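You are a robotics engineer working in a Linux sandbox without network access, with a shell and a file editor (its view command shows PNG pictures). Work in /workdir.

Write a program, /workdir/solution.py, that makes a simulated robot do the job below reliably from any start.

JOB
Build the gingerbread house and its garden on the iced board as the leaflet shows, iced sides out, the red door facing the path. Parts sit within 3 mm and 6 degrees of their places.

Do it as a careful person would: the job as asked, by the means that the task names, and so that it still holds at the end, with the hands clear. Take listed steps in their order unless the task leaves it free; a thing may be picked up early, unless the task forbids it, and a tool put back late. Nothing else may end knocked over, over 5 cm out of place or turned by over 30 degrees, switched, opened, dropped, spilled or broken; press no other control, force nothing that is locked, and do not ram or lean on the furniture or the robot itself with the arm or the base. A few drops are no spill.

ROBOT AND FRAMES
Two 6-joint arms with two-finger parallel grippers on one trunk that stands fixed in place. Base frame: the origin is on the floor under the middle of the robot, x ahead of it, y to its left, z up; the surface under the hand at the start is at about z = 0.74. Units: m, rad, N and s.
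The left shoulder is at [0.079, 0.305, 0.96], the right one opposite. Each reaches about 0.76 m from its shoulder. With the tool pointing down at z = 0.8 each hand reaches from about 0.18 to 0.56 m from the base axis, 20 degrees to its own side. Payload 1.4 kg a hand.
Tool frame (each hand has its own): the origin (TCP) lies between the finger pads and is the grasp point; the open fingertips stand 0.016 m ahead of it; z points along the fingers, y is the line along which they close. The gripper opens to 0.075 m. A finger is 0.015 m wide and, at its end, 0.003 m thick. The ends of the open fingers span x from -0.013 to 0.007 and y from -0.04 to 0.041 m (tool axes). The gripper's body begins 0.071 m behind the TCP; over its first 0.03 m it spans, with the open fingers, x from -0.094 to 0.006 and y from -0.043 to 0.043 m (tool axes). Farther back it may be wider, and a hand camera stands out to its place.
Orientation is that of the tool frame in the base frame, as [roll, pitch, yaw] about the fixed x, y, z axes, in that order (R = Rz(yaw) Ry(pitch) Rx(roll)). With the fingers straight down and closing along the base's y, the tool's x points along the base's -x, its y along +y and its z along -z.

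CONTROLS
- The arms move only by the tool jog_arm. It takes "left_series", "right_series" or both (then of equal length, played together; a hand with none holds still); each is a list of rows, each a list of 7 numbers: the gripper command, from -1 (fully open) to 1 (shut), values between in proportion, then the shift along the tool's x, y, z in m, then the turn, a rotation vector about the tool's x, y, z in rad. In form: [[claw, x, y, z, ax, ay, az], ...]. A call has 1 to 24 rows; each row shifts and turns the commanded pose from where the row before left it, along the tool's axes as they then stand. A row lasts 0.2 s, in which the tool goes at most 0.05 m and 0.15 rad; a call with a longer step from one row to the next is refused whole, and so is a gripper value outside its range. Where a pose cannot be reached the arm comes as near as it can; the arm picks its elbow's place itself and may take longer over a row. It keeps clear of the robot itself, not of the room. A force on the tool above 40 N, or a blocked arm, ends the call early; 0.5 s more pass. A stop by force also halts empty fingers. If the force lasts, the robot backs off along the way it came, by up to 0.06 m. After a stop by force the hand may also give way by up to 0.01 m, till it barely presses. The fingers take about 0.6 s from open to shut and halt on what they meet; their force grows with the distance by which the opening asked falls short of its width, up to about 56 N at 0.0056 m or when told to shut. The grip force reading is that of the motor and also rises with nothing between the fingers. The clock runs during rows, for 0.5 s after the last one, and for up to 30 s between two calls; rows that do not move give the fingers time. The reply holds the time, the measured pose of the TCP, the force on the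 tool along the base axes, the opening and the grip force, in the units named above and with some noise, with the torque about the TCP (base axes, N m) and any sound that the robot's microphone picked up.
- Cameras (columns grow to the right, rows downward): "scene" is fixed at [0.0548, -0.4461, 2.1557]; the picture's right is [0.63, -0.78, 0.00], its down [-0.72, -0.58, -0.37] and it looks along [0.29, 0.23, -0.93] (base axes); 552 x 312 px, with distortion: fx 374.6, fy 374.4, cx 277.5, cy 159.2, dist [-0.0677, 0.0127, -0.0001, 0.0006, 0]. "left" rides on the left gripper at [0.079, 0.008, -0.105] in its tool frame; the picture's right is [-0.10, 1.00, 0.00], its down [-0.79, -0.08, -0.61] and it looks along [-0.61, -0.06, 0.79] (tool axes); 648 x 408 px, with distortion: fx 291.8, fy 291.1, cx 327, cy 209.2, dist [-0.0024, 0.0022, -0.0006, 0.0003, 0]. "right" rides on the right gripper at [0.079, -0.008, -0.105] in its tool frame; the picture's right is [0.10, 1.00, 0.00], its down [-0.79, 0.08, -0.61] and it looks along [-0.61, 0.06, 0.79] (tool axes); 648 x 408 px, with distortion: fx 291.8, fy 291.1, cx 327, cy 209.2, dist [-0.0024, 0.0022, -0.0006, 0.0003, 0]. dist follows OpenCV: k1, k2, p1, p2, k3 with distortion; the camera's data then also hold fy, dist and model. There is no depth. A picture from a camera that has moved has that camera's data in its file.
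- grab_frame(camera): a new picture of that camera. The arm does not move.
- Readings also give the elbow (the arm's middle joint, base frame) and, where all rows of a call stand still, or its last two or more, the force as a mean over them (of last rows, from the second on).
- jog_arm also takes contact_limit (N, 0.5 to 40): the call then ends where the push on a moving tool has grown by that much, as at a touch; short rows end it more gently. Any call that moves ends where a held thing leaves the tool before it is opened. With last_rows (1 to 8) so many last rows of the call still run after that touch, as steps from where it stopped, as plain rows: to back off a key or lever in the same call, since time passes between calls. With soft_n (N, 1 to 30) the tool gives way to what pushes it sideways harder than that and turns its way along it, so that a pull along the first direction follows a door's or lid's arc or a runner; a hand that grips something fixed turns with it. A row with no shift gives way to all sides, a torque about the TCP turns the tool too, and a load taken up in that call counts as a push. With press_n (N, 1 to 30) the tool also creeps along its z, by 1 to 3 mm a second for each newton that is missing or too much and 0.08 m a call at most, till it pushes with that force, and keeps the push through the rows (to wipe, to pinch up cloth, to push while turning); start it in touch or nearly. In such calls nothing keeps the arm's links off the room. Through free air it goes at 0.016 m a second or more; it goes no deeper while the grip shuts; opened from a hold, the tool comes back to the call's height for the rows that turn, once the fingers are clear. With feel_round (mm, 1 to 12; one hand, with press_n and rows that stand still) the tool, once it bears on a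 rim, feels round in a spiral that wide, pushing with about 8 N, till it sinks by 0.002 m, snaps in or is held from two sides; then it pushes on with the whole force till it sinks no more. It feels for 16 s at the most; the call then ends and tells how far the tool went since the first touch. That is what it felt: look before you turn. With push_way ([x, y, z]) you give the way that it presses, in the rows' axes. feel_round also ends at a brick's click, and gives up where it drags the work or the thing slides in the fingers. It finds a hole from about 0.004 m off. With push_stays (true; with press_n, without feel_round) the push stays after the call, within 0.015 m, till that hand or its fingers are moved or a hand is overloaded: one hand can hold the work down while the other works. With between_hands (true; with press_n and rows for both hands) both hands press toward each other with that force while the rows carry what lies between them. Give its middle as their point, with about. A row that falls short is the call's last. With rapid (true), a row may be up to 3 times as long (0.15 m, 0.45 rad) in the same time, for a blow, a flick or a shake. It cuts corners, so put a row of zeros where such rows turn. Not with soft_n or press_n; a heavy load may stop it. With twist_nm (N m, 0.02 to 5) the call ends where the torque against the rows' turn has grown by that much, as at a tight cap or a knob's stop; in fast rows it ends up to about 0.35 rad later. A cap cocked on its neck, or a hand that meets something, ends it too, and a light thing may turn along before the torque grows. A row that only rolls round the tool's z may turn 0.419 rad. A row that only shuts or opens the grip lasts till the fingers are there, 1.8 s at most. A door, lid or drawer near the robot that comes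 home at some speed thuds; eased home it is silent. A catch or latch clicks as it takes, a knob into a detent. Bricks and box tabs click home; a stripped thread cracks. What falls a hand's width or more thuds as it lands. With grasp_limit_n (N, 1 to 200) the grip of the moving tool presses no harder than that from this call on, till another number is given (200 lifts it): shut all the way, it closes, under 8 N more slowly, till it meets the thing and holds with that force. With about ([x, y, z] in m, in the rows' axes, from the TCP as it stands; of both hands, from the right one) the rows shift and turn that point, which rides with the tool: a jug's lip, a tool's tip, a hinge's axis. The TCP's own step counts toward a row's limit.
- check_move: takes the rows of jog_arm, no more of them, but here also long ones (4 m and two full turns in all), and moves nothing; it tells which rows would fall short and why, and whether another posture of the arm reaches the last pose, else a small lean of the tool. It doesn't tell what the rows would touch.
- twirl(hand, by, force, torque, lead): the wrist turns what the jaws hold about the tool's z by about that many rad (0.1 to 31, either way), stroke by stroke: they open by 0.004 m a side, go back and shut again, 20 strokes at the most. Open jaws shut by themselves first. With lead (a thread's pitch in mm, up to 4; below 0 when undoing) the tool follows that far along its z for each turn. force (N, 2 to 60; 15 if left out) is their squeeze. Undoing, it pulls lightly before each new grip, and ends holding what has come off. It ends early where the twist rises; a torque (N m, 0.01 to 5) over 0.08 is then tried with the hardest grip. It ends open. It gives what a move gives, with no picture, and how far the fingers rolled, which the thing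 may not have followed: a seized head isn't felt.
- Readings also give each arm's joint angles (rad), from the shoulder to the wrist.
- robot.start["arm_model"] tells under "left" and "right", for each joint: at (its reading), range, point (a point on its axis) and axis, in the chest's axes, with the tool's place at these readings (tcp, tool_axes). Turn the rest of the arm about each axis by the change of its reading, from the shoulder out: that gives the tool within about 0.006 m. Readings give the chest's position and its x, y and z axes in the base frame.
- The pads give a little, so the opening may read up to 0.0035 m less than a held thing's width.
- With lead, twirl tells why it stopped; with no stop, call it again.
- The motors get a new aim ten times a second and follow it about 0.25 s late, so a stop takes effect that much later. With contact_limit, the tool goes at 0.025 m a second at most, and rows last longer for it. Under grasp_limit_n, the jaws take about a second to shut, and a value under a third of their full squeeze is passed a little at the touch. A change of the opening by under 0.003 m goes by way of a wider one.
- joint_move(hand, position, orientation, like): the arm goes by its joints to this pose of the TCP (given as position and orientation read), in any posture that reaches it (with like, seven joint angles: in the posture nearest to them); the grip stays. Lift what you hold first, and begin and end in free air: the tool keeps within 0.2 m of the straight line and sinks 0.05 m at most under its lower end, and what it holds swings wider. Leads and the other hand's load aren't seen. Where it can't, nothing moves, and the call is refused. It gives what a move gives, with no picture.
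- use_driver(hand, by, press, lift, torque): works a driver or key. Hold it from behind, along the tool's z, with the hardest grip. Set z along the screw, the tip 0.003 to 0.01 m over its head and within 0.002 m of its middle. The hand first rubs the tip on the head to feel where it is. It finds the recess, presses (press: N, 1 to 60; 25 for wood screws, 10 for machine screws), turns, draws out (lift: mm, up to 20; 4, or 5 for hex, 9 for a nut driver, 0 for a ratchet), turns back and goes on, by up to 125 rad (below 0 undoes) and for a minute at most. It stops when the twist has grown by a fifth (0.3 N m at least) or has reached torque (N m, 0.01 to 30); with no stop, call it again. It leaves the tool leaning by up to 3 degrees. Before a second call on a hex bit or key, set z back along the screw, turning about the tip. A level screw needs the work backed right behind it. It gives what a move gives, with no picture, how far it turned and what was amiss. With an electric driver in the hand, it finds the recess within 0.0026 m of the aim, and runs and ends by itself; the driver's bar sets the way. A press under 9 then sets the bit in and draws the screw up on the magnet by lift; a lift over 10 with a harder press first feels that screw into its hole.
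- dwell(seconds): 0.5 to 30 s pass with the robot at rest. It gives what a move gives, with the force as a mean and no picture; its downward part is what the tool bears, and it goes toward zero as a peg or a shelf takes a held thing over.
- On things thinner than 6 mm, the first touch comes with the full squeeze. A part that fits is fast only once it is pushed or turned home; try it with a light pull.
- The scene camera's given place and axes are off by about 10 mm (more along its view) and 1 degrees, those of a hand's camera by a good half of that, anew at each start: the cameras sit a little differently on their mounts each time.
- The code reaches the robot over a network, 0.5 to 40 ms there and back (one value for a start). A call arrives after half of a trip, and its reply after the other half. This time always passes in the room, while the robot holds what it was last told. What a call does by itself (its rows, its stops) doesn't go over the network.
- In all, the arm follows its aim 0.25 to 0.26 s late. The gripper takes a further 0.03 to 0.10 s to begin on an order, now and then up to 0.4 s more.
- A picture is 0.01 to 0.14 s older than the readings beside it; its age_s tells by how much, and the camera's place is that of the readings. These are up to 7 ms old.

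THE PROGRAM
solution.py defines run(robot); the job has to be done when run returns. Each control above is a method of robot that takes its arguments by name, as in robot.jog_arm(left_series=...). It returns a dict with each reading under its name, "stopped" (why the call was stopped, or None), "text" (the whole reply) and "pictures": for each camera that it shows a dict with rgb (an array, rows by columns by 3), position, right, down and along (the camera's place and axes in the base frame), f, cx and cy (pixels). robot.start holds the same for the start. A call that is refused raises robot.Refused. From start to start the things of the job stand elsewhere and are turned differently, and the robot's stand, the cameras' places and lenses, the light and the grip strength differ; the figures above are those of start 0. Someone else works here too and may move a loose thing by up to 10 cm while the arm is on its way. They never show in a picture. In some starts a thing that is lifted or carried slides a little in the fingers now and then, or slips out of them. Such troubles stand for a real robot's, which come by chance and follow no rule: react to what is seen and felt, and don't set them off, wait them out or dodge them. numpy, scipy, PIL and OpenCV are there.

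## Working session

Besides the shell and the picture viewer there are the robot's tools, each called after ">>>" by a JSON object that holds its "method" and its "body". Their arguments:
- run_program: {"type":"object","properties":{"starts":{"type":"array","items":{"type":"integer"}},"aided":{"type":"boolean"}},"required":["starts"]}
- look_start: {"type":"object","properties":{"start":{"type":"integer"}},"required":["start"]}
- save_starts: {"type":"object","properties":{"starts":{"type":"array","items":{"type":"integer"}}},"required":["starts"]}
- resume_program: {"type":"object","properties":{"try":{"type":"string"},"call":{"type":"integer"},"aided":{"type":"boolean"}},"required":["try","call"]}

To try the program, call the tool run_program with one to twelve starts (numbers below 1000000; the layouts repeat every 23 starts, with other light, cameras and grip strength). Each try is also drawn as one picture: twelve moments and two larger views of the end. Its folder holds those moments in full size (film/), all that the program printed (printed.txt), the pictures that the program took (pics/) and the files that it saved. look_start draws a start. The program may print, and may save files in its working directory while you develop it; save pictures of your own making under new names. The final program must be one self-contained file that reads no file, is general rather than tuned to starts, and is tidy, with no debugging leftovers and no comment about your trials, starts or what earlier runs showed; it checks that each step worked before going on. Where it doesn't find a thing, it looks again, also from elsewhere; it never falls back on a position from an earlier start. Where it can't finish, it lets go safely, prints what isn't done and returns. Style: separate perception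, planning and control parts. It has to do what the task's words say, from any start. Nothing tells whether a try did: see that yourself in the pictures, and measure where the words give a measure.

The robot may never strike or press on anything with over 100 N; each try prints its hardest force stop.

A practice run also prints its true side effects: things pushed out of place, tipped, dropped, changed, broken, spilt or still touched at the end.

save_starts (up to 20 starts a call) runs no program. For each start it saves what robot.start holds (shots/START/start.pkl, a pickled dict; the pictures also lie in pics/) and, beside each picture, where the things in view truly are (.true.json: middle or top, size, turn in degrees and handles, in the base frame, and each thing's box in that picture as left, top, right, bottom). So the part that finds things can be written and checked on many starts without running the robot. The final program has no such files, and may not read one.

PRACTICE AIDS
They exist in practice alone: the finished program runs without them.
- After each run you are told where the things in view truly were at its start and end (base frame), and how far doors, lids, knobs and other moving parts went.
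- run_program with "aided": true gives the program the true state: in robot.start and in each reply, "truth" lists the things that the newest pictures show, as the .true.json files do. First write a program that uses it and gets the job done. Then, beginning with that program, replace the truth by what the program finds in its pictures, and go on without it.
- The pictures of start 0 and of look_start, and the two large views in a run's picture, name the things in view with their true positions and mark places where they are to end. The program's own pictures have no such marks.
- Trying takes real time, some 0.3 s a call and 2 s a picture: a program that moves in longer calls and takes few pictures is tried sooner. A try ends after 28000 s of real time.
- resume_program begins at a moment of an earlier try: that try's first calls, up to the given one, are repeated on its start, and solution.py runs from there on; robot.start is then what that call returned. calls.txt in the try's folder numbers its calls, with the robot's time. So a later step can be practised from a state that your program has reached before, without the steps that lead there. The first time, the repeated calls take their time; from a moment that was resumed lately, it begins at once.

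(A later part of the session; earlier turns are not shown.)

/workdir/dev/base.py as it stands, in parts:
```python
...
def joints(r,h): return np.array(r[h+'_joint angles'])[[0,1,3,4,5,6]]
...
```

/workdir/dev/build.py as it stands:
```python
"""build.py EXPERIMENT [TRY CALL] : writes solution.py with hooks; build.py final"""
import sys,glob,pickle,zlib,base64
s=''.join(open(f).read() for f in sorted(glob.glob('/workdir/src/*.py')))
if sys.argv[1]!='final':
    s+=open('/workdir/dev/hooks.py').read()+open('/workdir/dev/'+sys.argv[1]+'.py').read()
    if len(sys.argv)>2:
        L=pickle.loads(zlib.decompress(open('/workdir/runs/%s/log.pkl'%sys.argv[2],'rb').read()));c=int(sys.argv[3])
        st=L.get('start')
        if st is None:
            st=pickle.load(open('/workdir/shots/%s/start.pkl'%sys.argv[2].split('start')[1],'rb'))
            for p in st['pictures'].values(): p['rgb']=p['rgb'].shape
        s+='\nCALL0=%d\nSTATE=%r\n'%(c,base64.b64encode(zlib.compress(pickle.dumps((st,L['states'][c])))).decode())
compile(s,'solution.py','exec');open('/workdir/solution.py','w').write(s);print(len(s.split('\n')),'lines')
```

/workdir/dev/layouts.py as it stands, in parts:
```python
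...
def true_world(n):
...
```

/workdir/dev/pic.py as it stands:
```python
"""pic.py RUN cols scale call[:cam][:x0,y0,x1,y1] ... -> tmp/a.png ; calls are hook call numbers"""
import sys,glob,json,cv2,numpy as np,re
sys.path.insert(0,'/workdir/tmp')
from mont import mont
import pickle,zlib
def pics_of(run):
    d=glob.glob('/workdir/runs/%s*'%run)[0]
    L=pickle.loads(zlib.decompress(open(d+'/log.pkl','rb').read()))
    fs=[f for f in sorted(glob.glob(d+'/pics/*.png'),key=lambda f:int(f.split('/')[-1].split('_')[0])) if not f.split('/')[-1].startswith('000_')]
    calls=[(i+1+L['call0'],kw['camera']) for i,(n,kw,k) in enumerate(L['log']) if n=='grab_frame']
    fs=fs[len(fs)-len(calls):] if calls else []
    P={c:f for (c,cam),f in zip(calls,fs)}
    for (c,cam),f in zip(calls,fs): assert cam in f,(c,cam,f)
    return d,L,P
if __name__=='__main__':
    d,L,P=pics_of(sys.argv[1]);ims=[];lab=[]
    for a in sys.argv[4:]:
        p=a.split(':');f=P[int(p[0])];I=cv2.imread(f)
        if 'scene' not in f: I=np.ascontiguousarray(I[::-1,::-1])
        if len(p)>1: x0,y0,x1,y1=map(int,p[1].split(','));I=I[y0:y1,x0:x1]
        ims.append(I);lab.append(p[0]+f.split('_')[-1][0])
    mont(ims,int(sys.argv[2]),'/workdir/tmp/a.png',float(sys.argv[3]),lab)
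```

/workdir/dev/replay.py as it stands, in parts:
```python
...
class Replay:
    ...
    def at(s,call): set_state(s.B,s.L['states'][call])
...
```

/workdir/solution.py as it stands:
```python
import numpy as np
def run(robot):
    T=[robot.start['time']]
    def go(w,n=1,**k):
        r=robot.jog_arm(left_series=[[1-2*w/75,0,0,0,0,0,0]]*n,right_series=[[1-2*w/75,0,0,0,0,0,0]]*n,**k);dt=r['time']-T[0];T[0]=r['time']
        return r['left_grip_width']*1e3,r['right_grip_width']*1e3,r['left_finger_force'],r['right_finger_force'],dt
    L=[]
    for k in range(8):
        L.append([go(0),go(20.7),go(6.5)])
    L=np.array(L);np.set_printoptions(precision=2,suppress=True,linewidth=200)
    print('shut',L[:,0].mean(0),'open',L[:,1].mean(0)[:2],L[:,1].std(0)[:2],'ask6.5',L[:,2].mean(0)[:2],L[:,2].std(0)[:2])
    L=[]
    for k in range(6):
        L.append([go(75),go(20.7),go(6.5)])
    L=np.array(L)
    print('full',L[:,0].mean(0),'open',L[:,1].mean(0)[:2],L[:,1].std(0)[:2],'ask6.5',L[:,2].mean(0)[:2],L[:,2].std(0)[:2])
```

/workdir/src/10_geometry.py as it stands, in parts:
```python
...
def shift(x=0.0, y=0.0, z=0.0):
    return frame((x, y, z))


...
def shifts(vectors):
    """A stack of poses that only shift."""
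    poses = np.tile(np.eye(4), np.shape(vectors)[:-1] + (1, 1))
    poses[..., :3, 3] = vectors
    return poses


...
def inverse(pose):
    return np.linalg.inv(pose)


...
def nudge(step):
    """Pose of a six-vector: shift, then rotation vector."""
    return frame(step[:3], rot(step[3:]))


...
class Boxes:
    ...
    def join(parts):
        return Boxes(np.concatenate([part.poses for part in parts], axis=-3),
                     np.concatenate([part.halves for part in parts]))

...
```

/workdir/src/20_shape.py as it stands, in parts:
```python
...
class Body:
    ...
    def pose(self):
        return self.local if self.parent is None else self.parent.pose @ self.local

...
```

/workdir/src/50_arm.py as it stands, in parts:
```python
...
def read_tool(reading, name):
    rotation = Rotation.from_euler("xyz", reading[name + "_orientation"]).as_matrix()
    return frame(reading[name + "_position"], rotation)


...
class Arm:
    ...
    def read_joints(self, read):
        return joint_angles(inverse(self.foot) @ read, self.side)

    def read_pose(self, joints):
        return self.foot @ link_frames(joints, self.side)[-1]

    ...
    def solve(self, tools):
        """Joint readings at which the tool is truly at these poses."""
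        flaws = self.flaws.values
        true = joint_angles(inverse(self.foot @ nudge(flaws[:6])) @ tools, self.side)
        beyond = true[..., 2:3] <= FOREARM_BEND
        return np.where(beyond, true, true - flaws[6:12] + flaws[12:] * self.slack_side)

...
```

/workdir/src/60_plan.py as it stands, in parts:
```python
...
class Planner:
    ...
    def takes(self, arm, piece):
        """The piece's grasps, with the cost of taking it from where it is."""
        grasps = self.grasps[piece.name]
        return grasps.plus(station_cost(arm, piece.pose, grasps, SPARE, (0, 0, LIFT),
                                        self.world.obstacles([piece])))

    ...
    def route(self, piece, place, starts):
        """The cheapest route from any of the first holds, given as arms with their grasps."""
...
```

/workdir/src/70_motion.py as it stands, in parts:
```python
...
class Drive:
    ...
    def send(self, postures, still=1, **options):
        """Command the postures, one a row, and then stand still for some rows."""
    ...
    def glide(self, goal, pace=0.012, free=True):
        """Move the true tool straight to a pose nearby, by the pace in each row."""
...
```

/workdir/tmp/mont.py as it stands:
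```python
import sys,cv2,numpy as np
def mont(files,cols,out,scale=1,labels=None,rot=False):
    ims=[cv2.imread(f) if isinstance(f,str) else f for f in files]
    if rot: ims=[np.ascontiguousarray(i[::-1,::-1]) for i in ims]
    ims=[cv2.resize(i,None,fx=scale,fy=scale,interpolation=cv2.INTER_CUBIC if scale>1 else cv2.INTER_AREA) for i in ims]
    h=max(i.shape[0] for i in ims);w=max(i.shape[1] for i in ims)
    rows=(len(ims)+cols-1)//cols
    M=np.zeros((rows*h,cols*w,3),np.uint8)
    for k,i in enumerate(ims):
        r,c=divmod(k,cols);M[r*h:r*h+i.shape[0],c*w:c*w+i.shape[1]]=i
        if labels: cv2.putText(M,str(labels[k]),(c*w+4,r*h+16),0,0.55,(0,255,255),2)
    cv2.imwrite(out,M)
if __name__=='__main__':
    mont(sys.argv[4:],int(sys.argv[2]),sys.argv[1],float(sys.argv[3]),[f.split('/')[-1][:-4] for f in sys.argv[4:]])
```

>>> {"method": "resume_program", "body": {"try": "025_start2", "call": 38, "aided": true}}

```text
start 2: the program ran to its end; ended at 168 s after 125 calls; force stops 0; side effects: gb front is still touched; picture: runs/028_start2/film.png
truly, at the start (base frame, m): gingerbread door gable middle [0.514, 0.335, 0.806], turned -79.0 degrees; gingerbread window gable middle [0.542, 0.195, 0.806], turned -79.0 degrees; gingerbread side wall middle [0.408, 0.313, 0.775], turned -79.0 degrees; gingerbread side wall middle [0.436, 0.174, 0.775], turned -79.0 degrees; gingerbread roof panel middle [0.461, 0.324, 0.79], turned -79.0 degrees; gingerbread roof panel middle [0.489, 0.185, 0.79], turned -79.0 degrees; peppermint stick middle [0.53, -0.442, 0.771], turned -8.0 degrees; tall gingerbread tree middle [0.49, -0.358, 0.791], turned -98.0 degrees; small gingerbread tree middle [0.481, -0.432, 0.781], turned -98.0 degrees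; gingerbread fence middle [0.437, -0.349, 0.769], turned -98.0 degrees; gingerbread fence middle [0.427, -0.427, 0.769], turned -98.0 degrees; candy cane middle [0.418, -0.491, 0.784], turned -98.0 degrees; candy cane middle [0.47, -0.508, 0.784], turned -98.0 degrees; wall panel rack middle [0.475, 0.254, 0.749], turned -79.0 degrees; garden piece rack middle [0.478, -0.435, 0.755], turned -98.0 degrees
truly, at the end (base frame, m): gingerbread door gable middle [0.501, -0.1, 0.865], turned -90.0 degrees; gingerbread window gable middle [0.542, 0.195, 0.806], turned -79.0 degrees; gingerbread side wall middle [0.408, 0.313, 0.775], turned -79.0 degrees; gingerbread side wall middle [0.436, 0.174, 0.775], turned -79.0 degrees; gingerbread roof panel middle [0.461, 0.324, 0.79], turned -79.0 degrees; gingerbread roof panel middle [0.489, 0.185, 0.79], turned -79.0 degrees; peppermint stick middle [0.53, -0.442, 0.771], turned -8.0 degrees; tall gingerbread tree middle [0.49, -0.358, 0.791], turned -98.0 degrees; small gingerbread tree middle [0.481, -0.432, 0.781], turned -98.0 degrees; gingerbread fence middle [0.437, -0.349, 0.769], turned -98.0 degrees; gingerbread fence middle [0.427, -0.427, 0.769], turned -98.0 degrees; candy cane middle [0.418, -0.491, 0.784], turned -98.0 degrees; candy cane middle [0.47, -0.508, 0.784], turned -98.0 degrees; iced house board middle [0.505, -0.1, 0.753], turned -90.0 degrees; wall panel rack middle [0.475, 0.254, 0.749], turned -79.0 degrees; garden piece rack middle [0.478, -0.435, 0.755], turned -98.0 degrees
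== call 163 t=168 real=169 end; pictures 0
left flaws [  1.   -1.8   0.2   3.4 -25.   -1.    0.2  18.8  11.2 -26.8  12.2  83.1   2.8   0.    0.3   0.   -0.5  -0.3] droop [ 0.  -0.9 -1.2 -1.7 -0.4 -2. ]
right flaws [ -0.2   3.2  -0.1  -1.4 -18.2   9.    2.2  12.3   2.8 -27.4  50.2  39.9   3.   -0.1   0.1   0.5   1.6   0. ] droop [ 0.9  0.6 -1.3  0.2  3.3 -1.5]
```

```bash
cd /workdir && cat dev/plot.py; cat > tmp/t.py <<'E'
exec(open('/workdir/dev/replay.py').read())
np.set_printoptions(precision=1,suppress=True,linewidth=190)
R=Replay('028');R0=Replay('025');R0.at(38);arm=R0.W.arms[0];cmd=R0.B.drives[arm].command.copy();q0=None;O=[]
for i,(n,kw,k) in enumerate(R.L['log']):
    for row in kw['left_series']: cmd=cmd@nudge(np.array(row[1:]))
    qc=arm.read_joints(cmd);qr=arm.read_joints(read_tool(k,'left'));qj=np.delete(np.array(k['left_joint angles']),2)
    if q0 is None: q0=qj
    O.append(np.r_[qc-q0,qj-q0]*1e3)
O=np.array(O)
for a,b in ((1,32),(32,63),(63,100),(100,125)):
    print('--')
    for j in range(6):
        if np.ptp(O[a:b,j])>2: print('cmd%d'%(j+1),' '.join('%3.0f'%v for v in O[a:b,j]))
    for j in range(6):
        if np.ptp(O[a:b,6+j])>2.5: print('  q%d'%(j+1),' '.join('%3.0f'%v for v in O[a:b,6+j]))
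E
python3 tmp/t.py
```

```text
import numpy as np,cv2
COL=[(200,80,0),(0,120,255),(0,150,0),(0,0,200),(150,0,150),(0,0,0)]
def panel(series,w=700,h=170,title='',lines=True):
    I=np.full((h,w,3),255,np.uint8)
    S=[(np.arange(len(s)),np.asarray(s)) if not isinstance(s,tuple) else (np.asarray(s[0]),np.asarray(s[1])) for s in series]
    x0=min(s[0].min() for s in S);x1=max(s[0].max() for s in S);y0=min(s[1].min() for s in S);y1=max(s[1].max() for s in S)
    f=lambda x,y:(int(55+(x-x0)/(x1-x0+1e-12)*(w-65)),int(h-14-(y-y0)/(y1-y0+1e-12)*(h-24)))
    for y in np.linspace(y0,y1,5):
        cv2.line(I,f(x0,y),f(x1,y),(225,225,225));cv2.putText(I,'%.3g'%y,(0,f(x0,y)[1]+4),0,0.38,(0,0,0))
    for x in np.linspace(x0,x1,5): cv2.putText(I,'%.3g'%x,(f(x,y0)[0]-15,h-2),0,0.38,(0,0,0))
    for k,(X,Y) in enumerate(S):
        P=[f(x,y) for x,y in zip(X,Y)]
        if lines: cv2.polylines(I,[np.array(P)],False,COL[k%6],1,cv2.LINE_AA)
        for p in P: cv2.circle(I,p,2,COL[k%6],-1)
    cv2.putText(I,title,(60,12),0,0.45,(0,0,0))
    return I
def grid(P,cols,out):
    while len(P)%cols: P.append(P[0]*0+255)
    cv2.imwrite(out,np.vstack([np.hstack(P[i:i+cols]) for i in range(0,len(P),cols)]))
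--
cmd4   0   2   3   5   6   8   9  11  12  14  15  17  18  20  21  23  24  26  27  29  30  32  33  35  36  38  39  41  42  44  45
  q1   0   0   0   0   0   0   0   0   0   0   0   2   0   0   3   2   0   3   2   0   0   0   2   0   0   2   0   0   0   0   2
  q2   0   5   3   3   3   2   3   3   3   3   3   2   3   3   2   2   5   3   3   2   2   2   3   2   2   0   2   2   2   2   2
  q3  -5 -22 -21 -19 -19 -10 -10 -12 -12 -12 -12  -8 -10 -10   0   2  -7  -3  -5   2   2   2  13  14  14  18  18  18  16  18  18
  q4   7  25  23  23  23  20  20  23  23  23  23  21  23  23  21  21  35  34  34  32  32  32  28  28  28  27  30  30  30  30  30
--
cmd3   1   3   4   6   7   9  10  12  13  15  16  18  19  21  22  24  25  27  28  30  31  33  34  36  37  39  40  42  43  45  46
  q2   5   5   5   5   7   5   5   3   3   5   3   3   5   3   3   3   3   3   3   2   2   2   2   0   0  -2   0  -2  -2  -2   0
  q3  -8  -7  -3  11   9   7  16  23  23  21  23  23  23  25  28  34  32  32  42  46  60  60  70  72  72  82  81  82  82  82  72
  q4  14  13   9   2   4   4  -1  -5  -5  -1  -1  -1  -1  -1  -3  -3  -3  -3  -6  -6 -13 -13 -19 -19 -19 -26 -24 -26 -24 -24  -8
--
cmd2  -1  -2  -3  -4  -5  -6  -7  -8  -9 -10 -11 -12 -13 -14 -15 -16 -17 -18 -19 -20 -21 -22 -23 -24 -25 -26 -27 -28 -29 -30 -31 -32 -33 -34 -35 -36 -37
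cmd3   1   3   5   8  10  12  14  16  18  20  22  24  26  29  31  33  35  37  39  41  43  45  47  50  52  54  56  58  60  62  64  66  68  71  73  75  77
cmd4   0  -1  -2  -3  -4  -5  -6  -7  -8  -9 -11 -12 -13 -14 -15 -16 -17 -18 -19 -20 -22 -23 -24 -25 -26 -27 -28 -29 -30 -31 -33 -34 -35 -36 -37 -38 -39
  q2   2   0   0   0   0   0   0   0   0  -2  -2  -2  -2  -2  -2  -2  -2  -2  -2  -3  -3  -3  -3  -3  -7  -7  -7  -7  -7 -12 -12 -14 -14 -14 -14 -14 -19
  q3  27  28  28  27  28  28  30  30  30  35  35  37  37  37  48  51  49  51  51  53  53  56  56  56  65  65  65  65  65  75  75  79  79  79  79  79  89
  q4  -6  -8  -8  -8  -8  -8 -10 -10 -10 -13 -13 -13 -13 -13 -20 -20 -20 -20 -20 -20 -20 -22 -22 -22 -26 -26 -26 -26 -27 -33 -33 -34 -34 -34 -34 -34 -38
--
cmd1  -1   0   1   2   2   3   4   4   5   6   6   7   8   9   9  10  11  11  12  13  13  14  15  16  16
  q1  -2  -2  -2   0   0   0   0   0   0   2   2   2   2   2   2   3   3   3   3   3   3   3   5   5   5
  q2 -14 -14 -14 -16 -14 -14 -14 -14 -14 -14  -9  -9  -9 -10 -10 -10  -9  -9  -9  -9 -10 -10  -9  -9  -9
  q3  30  30  28  30  30  30  30  30  30  30  16  16  16  16  16  16  16  16  16  16  18  18  14  14  14
  q4 -19 -19 -19 -20 -19 -19 -19 -19 -19 -19  -6  -6  -6  -6  -6  -6  -6  -6  -6  -6  -8  -8  -5  -5  -5
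  q6   0   0   0   2   0   2   2   2   2   2  -4  -4  -4  -4  -4  -4  -4  -4  -4  -4  -2  -4  -4  -4  -4
```

```bash
cd /workdir && cat > dev/x3.py <<'E'
def main(B):
    global VERBOSE
    VERBOSE=False
    W=B.world;pl=W.places[1];p=W.pieces[0];arm=W.arms[0];D=B.drives[arm]
    D.glide(shift(z=0.025)@arm.tool.pose);q0=arm.joints.copy();T0_=arm.tool.pose
    rng=np.random.default_rng(0);tip=inverse(arm.tool.pose)@p.pose@shift(z=-0.011)
    def trial(name,way,k_f,extra,ramp,n=8,still=0):
        E=[];X=[];t=SPY.t
        dq=arm.solve(shifts(-np.array(way)*1e-3)@T0_)-arm.solve(T0_);sg=np.sign(dq)
        for k in range(n):
            q=arm.solve(shifts(rng.normal(0,0.0015,3))@T0_)
            swing=dq+sg*(k_f*FRICTION+extra)
            D.send(q-sg*FRICTION+np.outer(ramp,swing),still=still)
            E.append((q-arm.joints)*1e3);X.append(((arm.read_pose(arm.joints)@tip)[:3,3]-(arm.read_pose(q)@tip)[:3,3])*1e3)
        E=np.array(E);X=np.array(X)
        print(name,'%.1fs'%((SPY.t-t)/n),'dq',np.round(dq*1e3),'lag',np.round(E.mean(0)),'sd',np.round(E.std(0),1),'tip',X.mean(0),'sd',X.std(0))
    trial('a',(0,0,-8),2,0.004,(1,1,.66,.33,0))
    trial('b',(0,0,-8),2,0.004,(1,1,0))
    trial('c',(0,0,-8),2,0.004,(1,1,.7,.45,.25,.12,.05,0))
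    trial('d',(0,0,-8),3,0.008,(1,1,.66,.33,0))
    trial('e',(2,-3,-8),2,0.004,(1,1,.66,.33,0))
    trial('f',(-2,3,-8),2,0.004,(1,1,.66,.33,0))
    trial('g',(-2,3,-8),2,0.004,(1,1,0))
    trial('h',(0,0,-12),0,0.0,(1,1,.66,.33,0))
E
python3 dev/build.py x3 025_start2 38
```

```text
1911 lines
```

>>> {"method": "resume_program", "body": {"try": "025_start2", "call": 38, "aided": true}}

```text
start 2: the program ran to its end; ended at 175 s after 65 calls; force stops 0; side effects: gb front is still touched; picture: runs/029_start2/film.png
truly, at the start (base frame, m): gingerbread door gable middle [0.514, 0.335, 0.806], turned -79.0 degrees; gingerbread window gable middle [0.542, 0.195, 0.806], turned -79.0 degrees; gingerbread side wall middle [0.408, 0.313, 0.775], turned -79.0 degrees; gingerbread side wall middle [0.436, 0.174, 0.775], turned -79.0 degrees; gingerbread roof panel middle [0.461, 0.324, 0.79], turned -79.0 degrees; gingerbread roof panel middle [0.489, 0.185, 0.79], turned -79.0 degrees; peppermint stick middle [0.53, -0.442, 0.771], turned -8.0 degrees; tall gingerbread tree middle [0.49, -0.358, 0.791], turned -98.0 degrees; small gingerbread tree middle [0.481, -0.432, 0.781], turned -98.0 degrees; gingerbread fence middle [0.437, -0.349, 0.769], turned -98.0 degrees; gingerbread fence middle [0.427, -0.427, 0.769], turned -98.0 degrees; candy cane middle [0.418, -0.491, 0.784], turned -98.0 degrees; candy cane middle [0.47, -0.508, 0.784], turned -98.0 degrees; wall panel rack middle [0.475, 0.254, 0.749], turned -79.0 degrees; garden piece rack middle [0.478, -0.435, 0.755], turned -98.0 degrees
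truly, at the end (base frame, m): gingerbread door gable middle [0.498, -0.1, 0.84], turned -90.0 degrees; gingerbread window gable middle [0.542, 0.195, 0.806], turned -79.0 degrees; gingerbread side wall middle [0.408, 0.313, 0.775], turned -79.0 degrees; gingerbread side wall middle [0.436, 0.174, 0.775], turned -79.0 degrees; gingerbread roof panel middle [0.461, 0.324, 0.79], turned -79.0 degrees; gingerbread roof panel middle [0.489, 0.185, 0.79], turned -79.0 degrees; peppermint stick middle [0.53, -0.442, 0.771], turned -8.0 degrees; tall gingerbread tree middle [0.49, -0.358, 0.791], turned -98.0 degrees; small gingerbread tree middle [0.481, -0.432, 0.781], turned -98.0 degrees; gingerbread fence middle [0.437, -0.349, 0.769], turned -98.0 degrees; gingerbread fence middle [0.427, -0.427, 0.769], turned -98.0 degrees; candy cane middle [0.418, -0.491, 0.784], turned -98.0 degrees; candy cane middle [0.47, -0.508, 0.784], turned -98.0 degrees; iced house board middle [0.505, -0.1, 0.753], turned -90.0 degrees; wall panel rack middle [0.475, 0.254, 0.749], turned -79.0 degrees; garden piece rack middle [0.478, -0.435, 0.755], turned -98.0 degrees
a 1.6s dq [ -0.  -2. -29.  30.  -0.  -0.] lag [-0. -8. -3. -1. -3. -3.] sd [ 2.4  5.2 12.4  8.7  2.1  2.2] tip [-1.93  1.82 -5.85] sd [1.32 1.1  2.4 ]
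b 1.2s dq [ -0.  -2. -29.  30.  -0.  -0.] lag [ -1. -11.   7.  -7.  -6.  -5.] sd [2.  5.1 9.7 7.7 2.5 2. ] tip [-1.59  1.49 -5.24] sd [1.68 1.6  4.51]
c 2.2s dq [ -0.  -2. -29.  30.  -0.  -0.] lag [ -1. -11.  -3.  -1.  -4.  -2.] sd [1.4 5.1 5.6 2.3 2.8 2.3] tip [-2.47  2.28 -7.86] sd [1.66 0.55 2.61]
d 1.8s dq [ -0.  -2. -29.  30.  -0.  -0.] lag [ 3. -7.  2. -7. -2. -0.] sd [1.9 3.7 4.8 3.1 3.2 1.9] tip [-0.75  2.96 -4.08] sd [1.16 0.72 2.12]
e 1.6s dq [ -3. -24.  13.  13.  -1.  -3.] lag [-1. -4.  4. -9. -3. -3.] sd [2.  3.4 6.7 3.6 2.1 1.8] tip [-1.9   1.44 -2.08] sd [0.81 0.9  1.04]
f 1.6s dq [  2.  22. -73.  50.   1.   3.] lag [  1. -13.   6. -11.  -5.   0.] sd [1.5 2.7 4.9 4.6 1.5 2.8] tip [-1.85  3.28 -7.  ] sd [0.81 0.84 1.04]
g 1.2s dq [  2.  22. -73.  50.   1.   3.] lag [  3. -13.   2.  -7.  -4.   0.] sd [0.8 4.6 9.2 6.8 1.5 1.9] tip [-0.94  4.1  -7.45] sd [1.76 1.23 2.83]
h 1.6s dq [ -0.  -2. -44.  46.  -0.  -0.] lag [ -3. -17.   3.  -9.  -6.  -4.] sd [1.  9.  4.2 3.1 1.1 2. ] tip [-4.31  2.4  -9.91] sd [1.37 0.91 4.96]
== call 103 t=175 real=198 end; pictures 0
left flaws [  1.   -1.8   0.2   3.4 -25.   -1.    0.2  18.8  11.2 -26.8  12.2  83.1   2.8   0.    0.3   0.   -0.5  -0.3] droop [ 0.  -0.9 -3.8  0.1 -0.4 -2. ]
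right flaws [ -0.2   3.2  -0.1  -1.4 -18.2   9.    2.2  12.3   2.8 -27.4  50.2  39.9   3.   -0.1   0.1   0.5   1.6   0. ] droop [ 0.9  0.6 -1.3  0.2  3.3 -1.5]
```

```bash
cd /workdir && cat dev/layouts.py tmp/k6.py; cat tmp/k7.py | head -30
```

```text
BOARDS={}
def true_world(n):
    st=start_of(n);W=World(st);T=truth_of(n);F=pickle.load(open('/workdir/tmp/found_all.pkl','rb'))[n]
    for r in W.racks: x,y,a=T[r.name];r.local=shift(x,y,RACK_Z)@turn(z=a*DEG)
    err=np.mean([F[r.name][:2,3]-r.local[:2,3] for r in W.racks if r.name in F],axis=0)
    if 'board' in T: b=T['board'][:2]
    else:
        b=F['board'][:2,3]-err if 'board' in F else np.array([0.555,-0.05])
        b=(0.505+round((b[0]-0.505)/0.05)*0.05,round(b[1]/0.05)*0.05)
    W.board.local=shift(*b,BOARD_Z)@FACING
    W.unknown=[]
    if 'leaflet' in F: W.leaflet.local=shift(*(-err),0)@F['leaflet']
    else: W.unknown=[W.leaflet]
    return W
exec(open('/workdir/dev/lib.py').read());exec(open('/workdir/dev/layouts.py').read())
PL=None
for n in map(int,sys.argv[1:]):
    W=true_world(n)
    if PL is None: PL=Planner(W)
    PL.world=W;line=[]
    for pl in W.places:
        P=[p for p in W.pieces if p.name==pl.kind and p.parent is not W.board]
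        tk=[min(PL.takes(a,p).costs.min() for a in W.arms) for p in P];p=P[np.argmin(tk)];g=PL.grasps[p.name]
        lv=min((g.costs+PL.leaves(a,pl,g)[0]).min() for a in W.arms)
        line.append('%4.1f/%-4.1f'%(min(tk),lv));p.parent=W.board;p.local=pl.pose
    print('%2d'%n,W.board.pose[:2,3],*line,flush=True)
exec(open('/workdir/dev/lib.py').read());exec(open('/workdir/dev/layouts.py').read())
W=true_world(2)
for a in W.arms: print(a.frames(REST)[-1],a.boxes(REST).gap(W.obstacles()))
a=W.arms[1];T=looking_at(a,W.board.pose[:3,3],(0.33,));q=a.solve(T);merit = np.minimum(margin(q), 0.4) - 0.3 * np.abs(q - REST).sum(axis=1)
i=np.argmax(merit-9*(T[:,2,3]<0.92));print(T[i],q[i]);t=time.time();print(find_path(W,a,q[i]),time.time()-t)
with a.supposed(q[i]): cv2.imwrite('tmp/a.png',synth(a.sight.but(bodies=W.bodies()),False))
```

```bash
cd /workdir && cat > tmp/k8.py <<'E'
exec(open('/workdir/dev/lib.py').read());exec(open('/workdir/dev/layouts.py').read())
PL=None;thin=sys.argv[1]=='thin'
for n in map(int,sys.argv[2:]):
    W=true_world(n)
    if PL is None:
        PL=Planner(W)
        if thin: PL.grasps={k:g[g.widths<0.012] for k,g in PL.grasps.items()}
    PL.world=W;line=[];t=time.time()
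    for pl in W.places:
        P=[p for p in W.pieces if p.name==pl.kind and p.parent is not W.board]
        R=min((PL.route(p,pl,[(a,PL.takes(a,p)) for a in W.arms]) for p in P),key=lambda r:r.cost);p=R.piece
        line.append('%4.1f:%-7s'%(R.cost,''.join(a.name[0].upper() if g.widths>0.012 else a.name[0] for a,g in R.holds)));p.parent=W.board;p.local=pl.pose
    print('%2d'%n,W.board.pose[:2,3],*[l[:9] for l in line],'%.0fs'%(time.time()-t),flush=True)
E
(OMP_NUM_THREADS=1 python3 tmp/k8.py thin $(seq 0 22) > tmp/thin.txt 2>&1 &) ; OMP_NUM_THREADS=1 timeout 560 python3 tmp/k8.py all 0 2 4 7 9 12 15 20 > tmp/all.txt 2>&1; cat tmp/all.txt; echo; cat tmp/thin.txt
```

```text
 0 [ 0.505 -0.15 ] 11.0:rlR   2.0:L     2.5:r     7.3:lr    1.2:r     7.2:lr    2.3:r     0.9:r     0.7:r     0.4:r     0.2:r     0.5:r     0.5:r    5s
 2 [ 0.505 -0.1  ]  7.0:lr    0.6:l     6.1:lr   11.4:lr    5.7:lr    5.3:l     2.6:r     1.0:r     1.1:r     0.5:r     0.3:r     0.6:r     0.6:r    6s
 4 [ 0.505 -0.15 ] 11.4:rlR   2.0:L     2.5:r    11.7:lr    1.4:r     7.6:lr    2.2:r     0.9:r     0.9:r     2.8:l     0.3:r     1.7:r     0.5:r    5s
 7 [0.555 0.05 ]  9.6:lR    2.0:L     1.4:l    11.1:lr    1.3:l     6.6:lr    7.6:l    12.5:rlr  10.2:rlr   0.3:l     0.8:r     0.5:l     0.9:l    10s
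 9 [0.505 0.   ]  8.0:Lr    2.0:L     1.2:l     2.6:l     inf:      inf:      3.7:r    12.5:rlr  10.3:rlr   0.9:r     0.5:r     0.6:l     1.0:r    5s
12 [ 0.505 -0.05 ]  5.7:lr    0.6:l     1.8:r    11.2:lr    1.2:r     7.1:lr    6.8:r    12.5:rlr  10.6:rlr   1.4:r     1.3:r     0.7:r     0.6:r    8s
15 [ 0.505 -0.05 ]  5.4:lr    0.8:l     2.5:r    11.2:lr    1.1:r     7.2:lr    3.4:r    12.5:rlr   1.2:r     0.6:r     0.4:r     0.9:r     0.6:r    7s
20 [ 0.505 -0.1  ]  9.5:Lr    2.0:L     3.3:l    11.4:rl    2.8:r     7.3:lr    2.5:r     1.0:r     1.0:r     0.6:r     0.3:r     0.6:r     0.6:r    3s

 0 [ 0.505 -0.15 ] 11.6:rlr   inf:      2.5:r     7.3:lr    1.2:r     7.2:lr    2.3:r     0.9:r     0.7:r     0.4:r     0.2:r     0.5:r     0.5:r    5s
 1 [ 0.555 -0.05 ]  inf:      inf:      6.3:l    12.7:lr    6.5:lr    7.6:lr    4.3:r    12.5:rlr  10.3:rlr   1.3:r     0.6:r     1.1:r     0.8:r    6s
 2 [ 0.505 -0.1  ]  7.0:lr    0.6:l     6.1:lr   11.4:lr    5.7:lr    5.3:l     2.6:r     1.0:r     1.1:r     0.5:r     0.3:r     0.6:r     0.6:r    6s
 3 [0.555 0.   ]  inf:      7.3:lr    2.5:l     8.8:lr    1.3:r     6.9:lr   12.2:rl   12.6:rlr  10.5:rlr  10.7:rlr   9.9:rlr   1.3:r     1.2:r    16s
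 4 [ 0.505 -0.15 ] 12.0:rlr   inf:      2.5:r    11.7:lr    1.4:r     7.6:lr    2.2:r     0.9:r     0.9:r     2.8:l     0.3:r     1.7:r     0.5:r    4s
```

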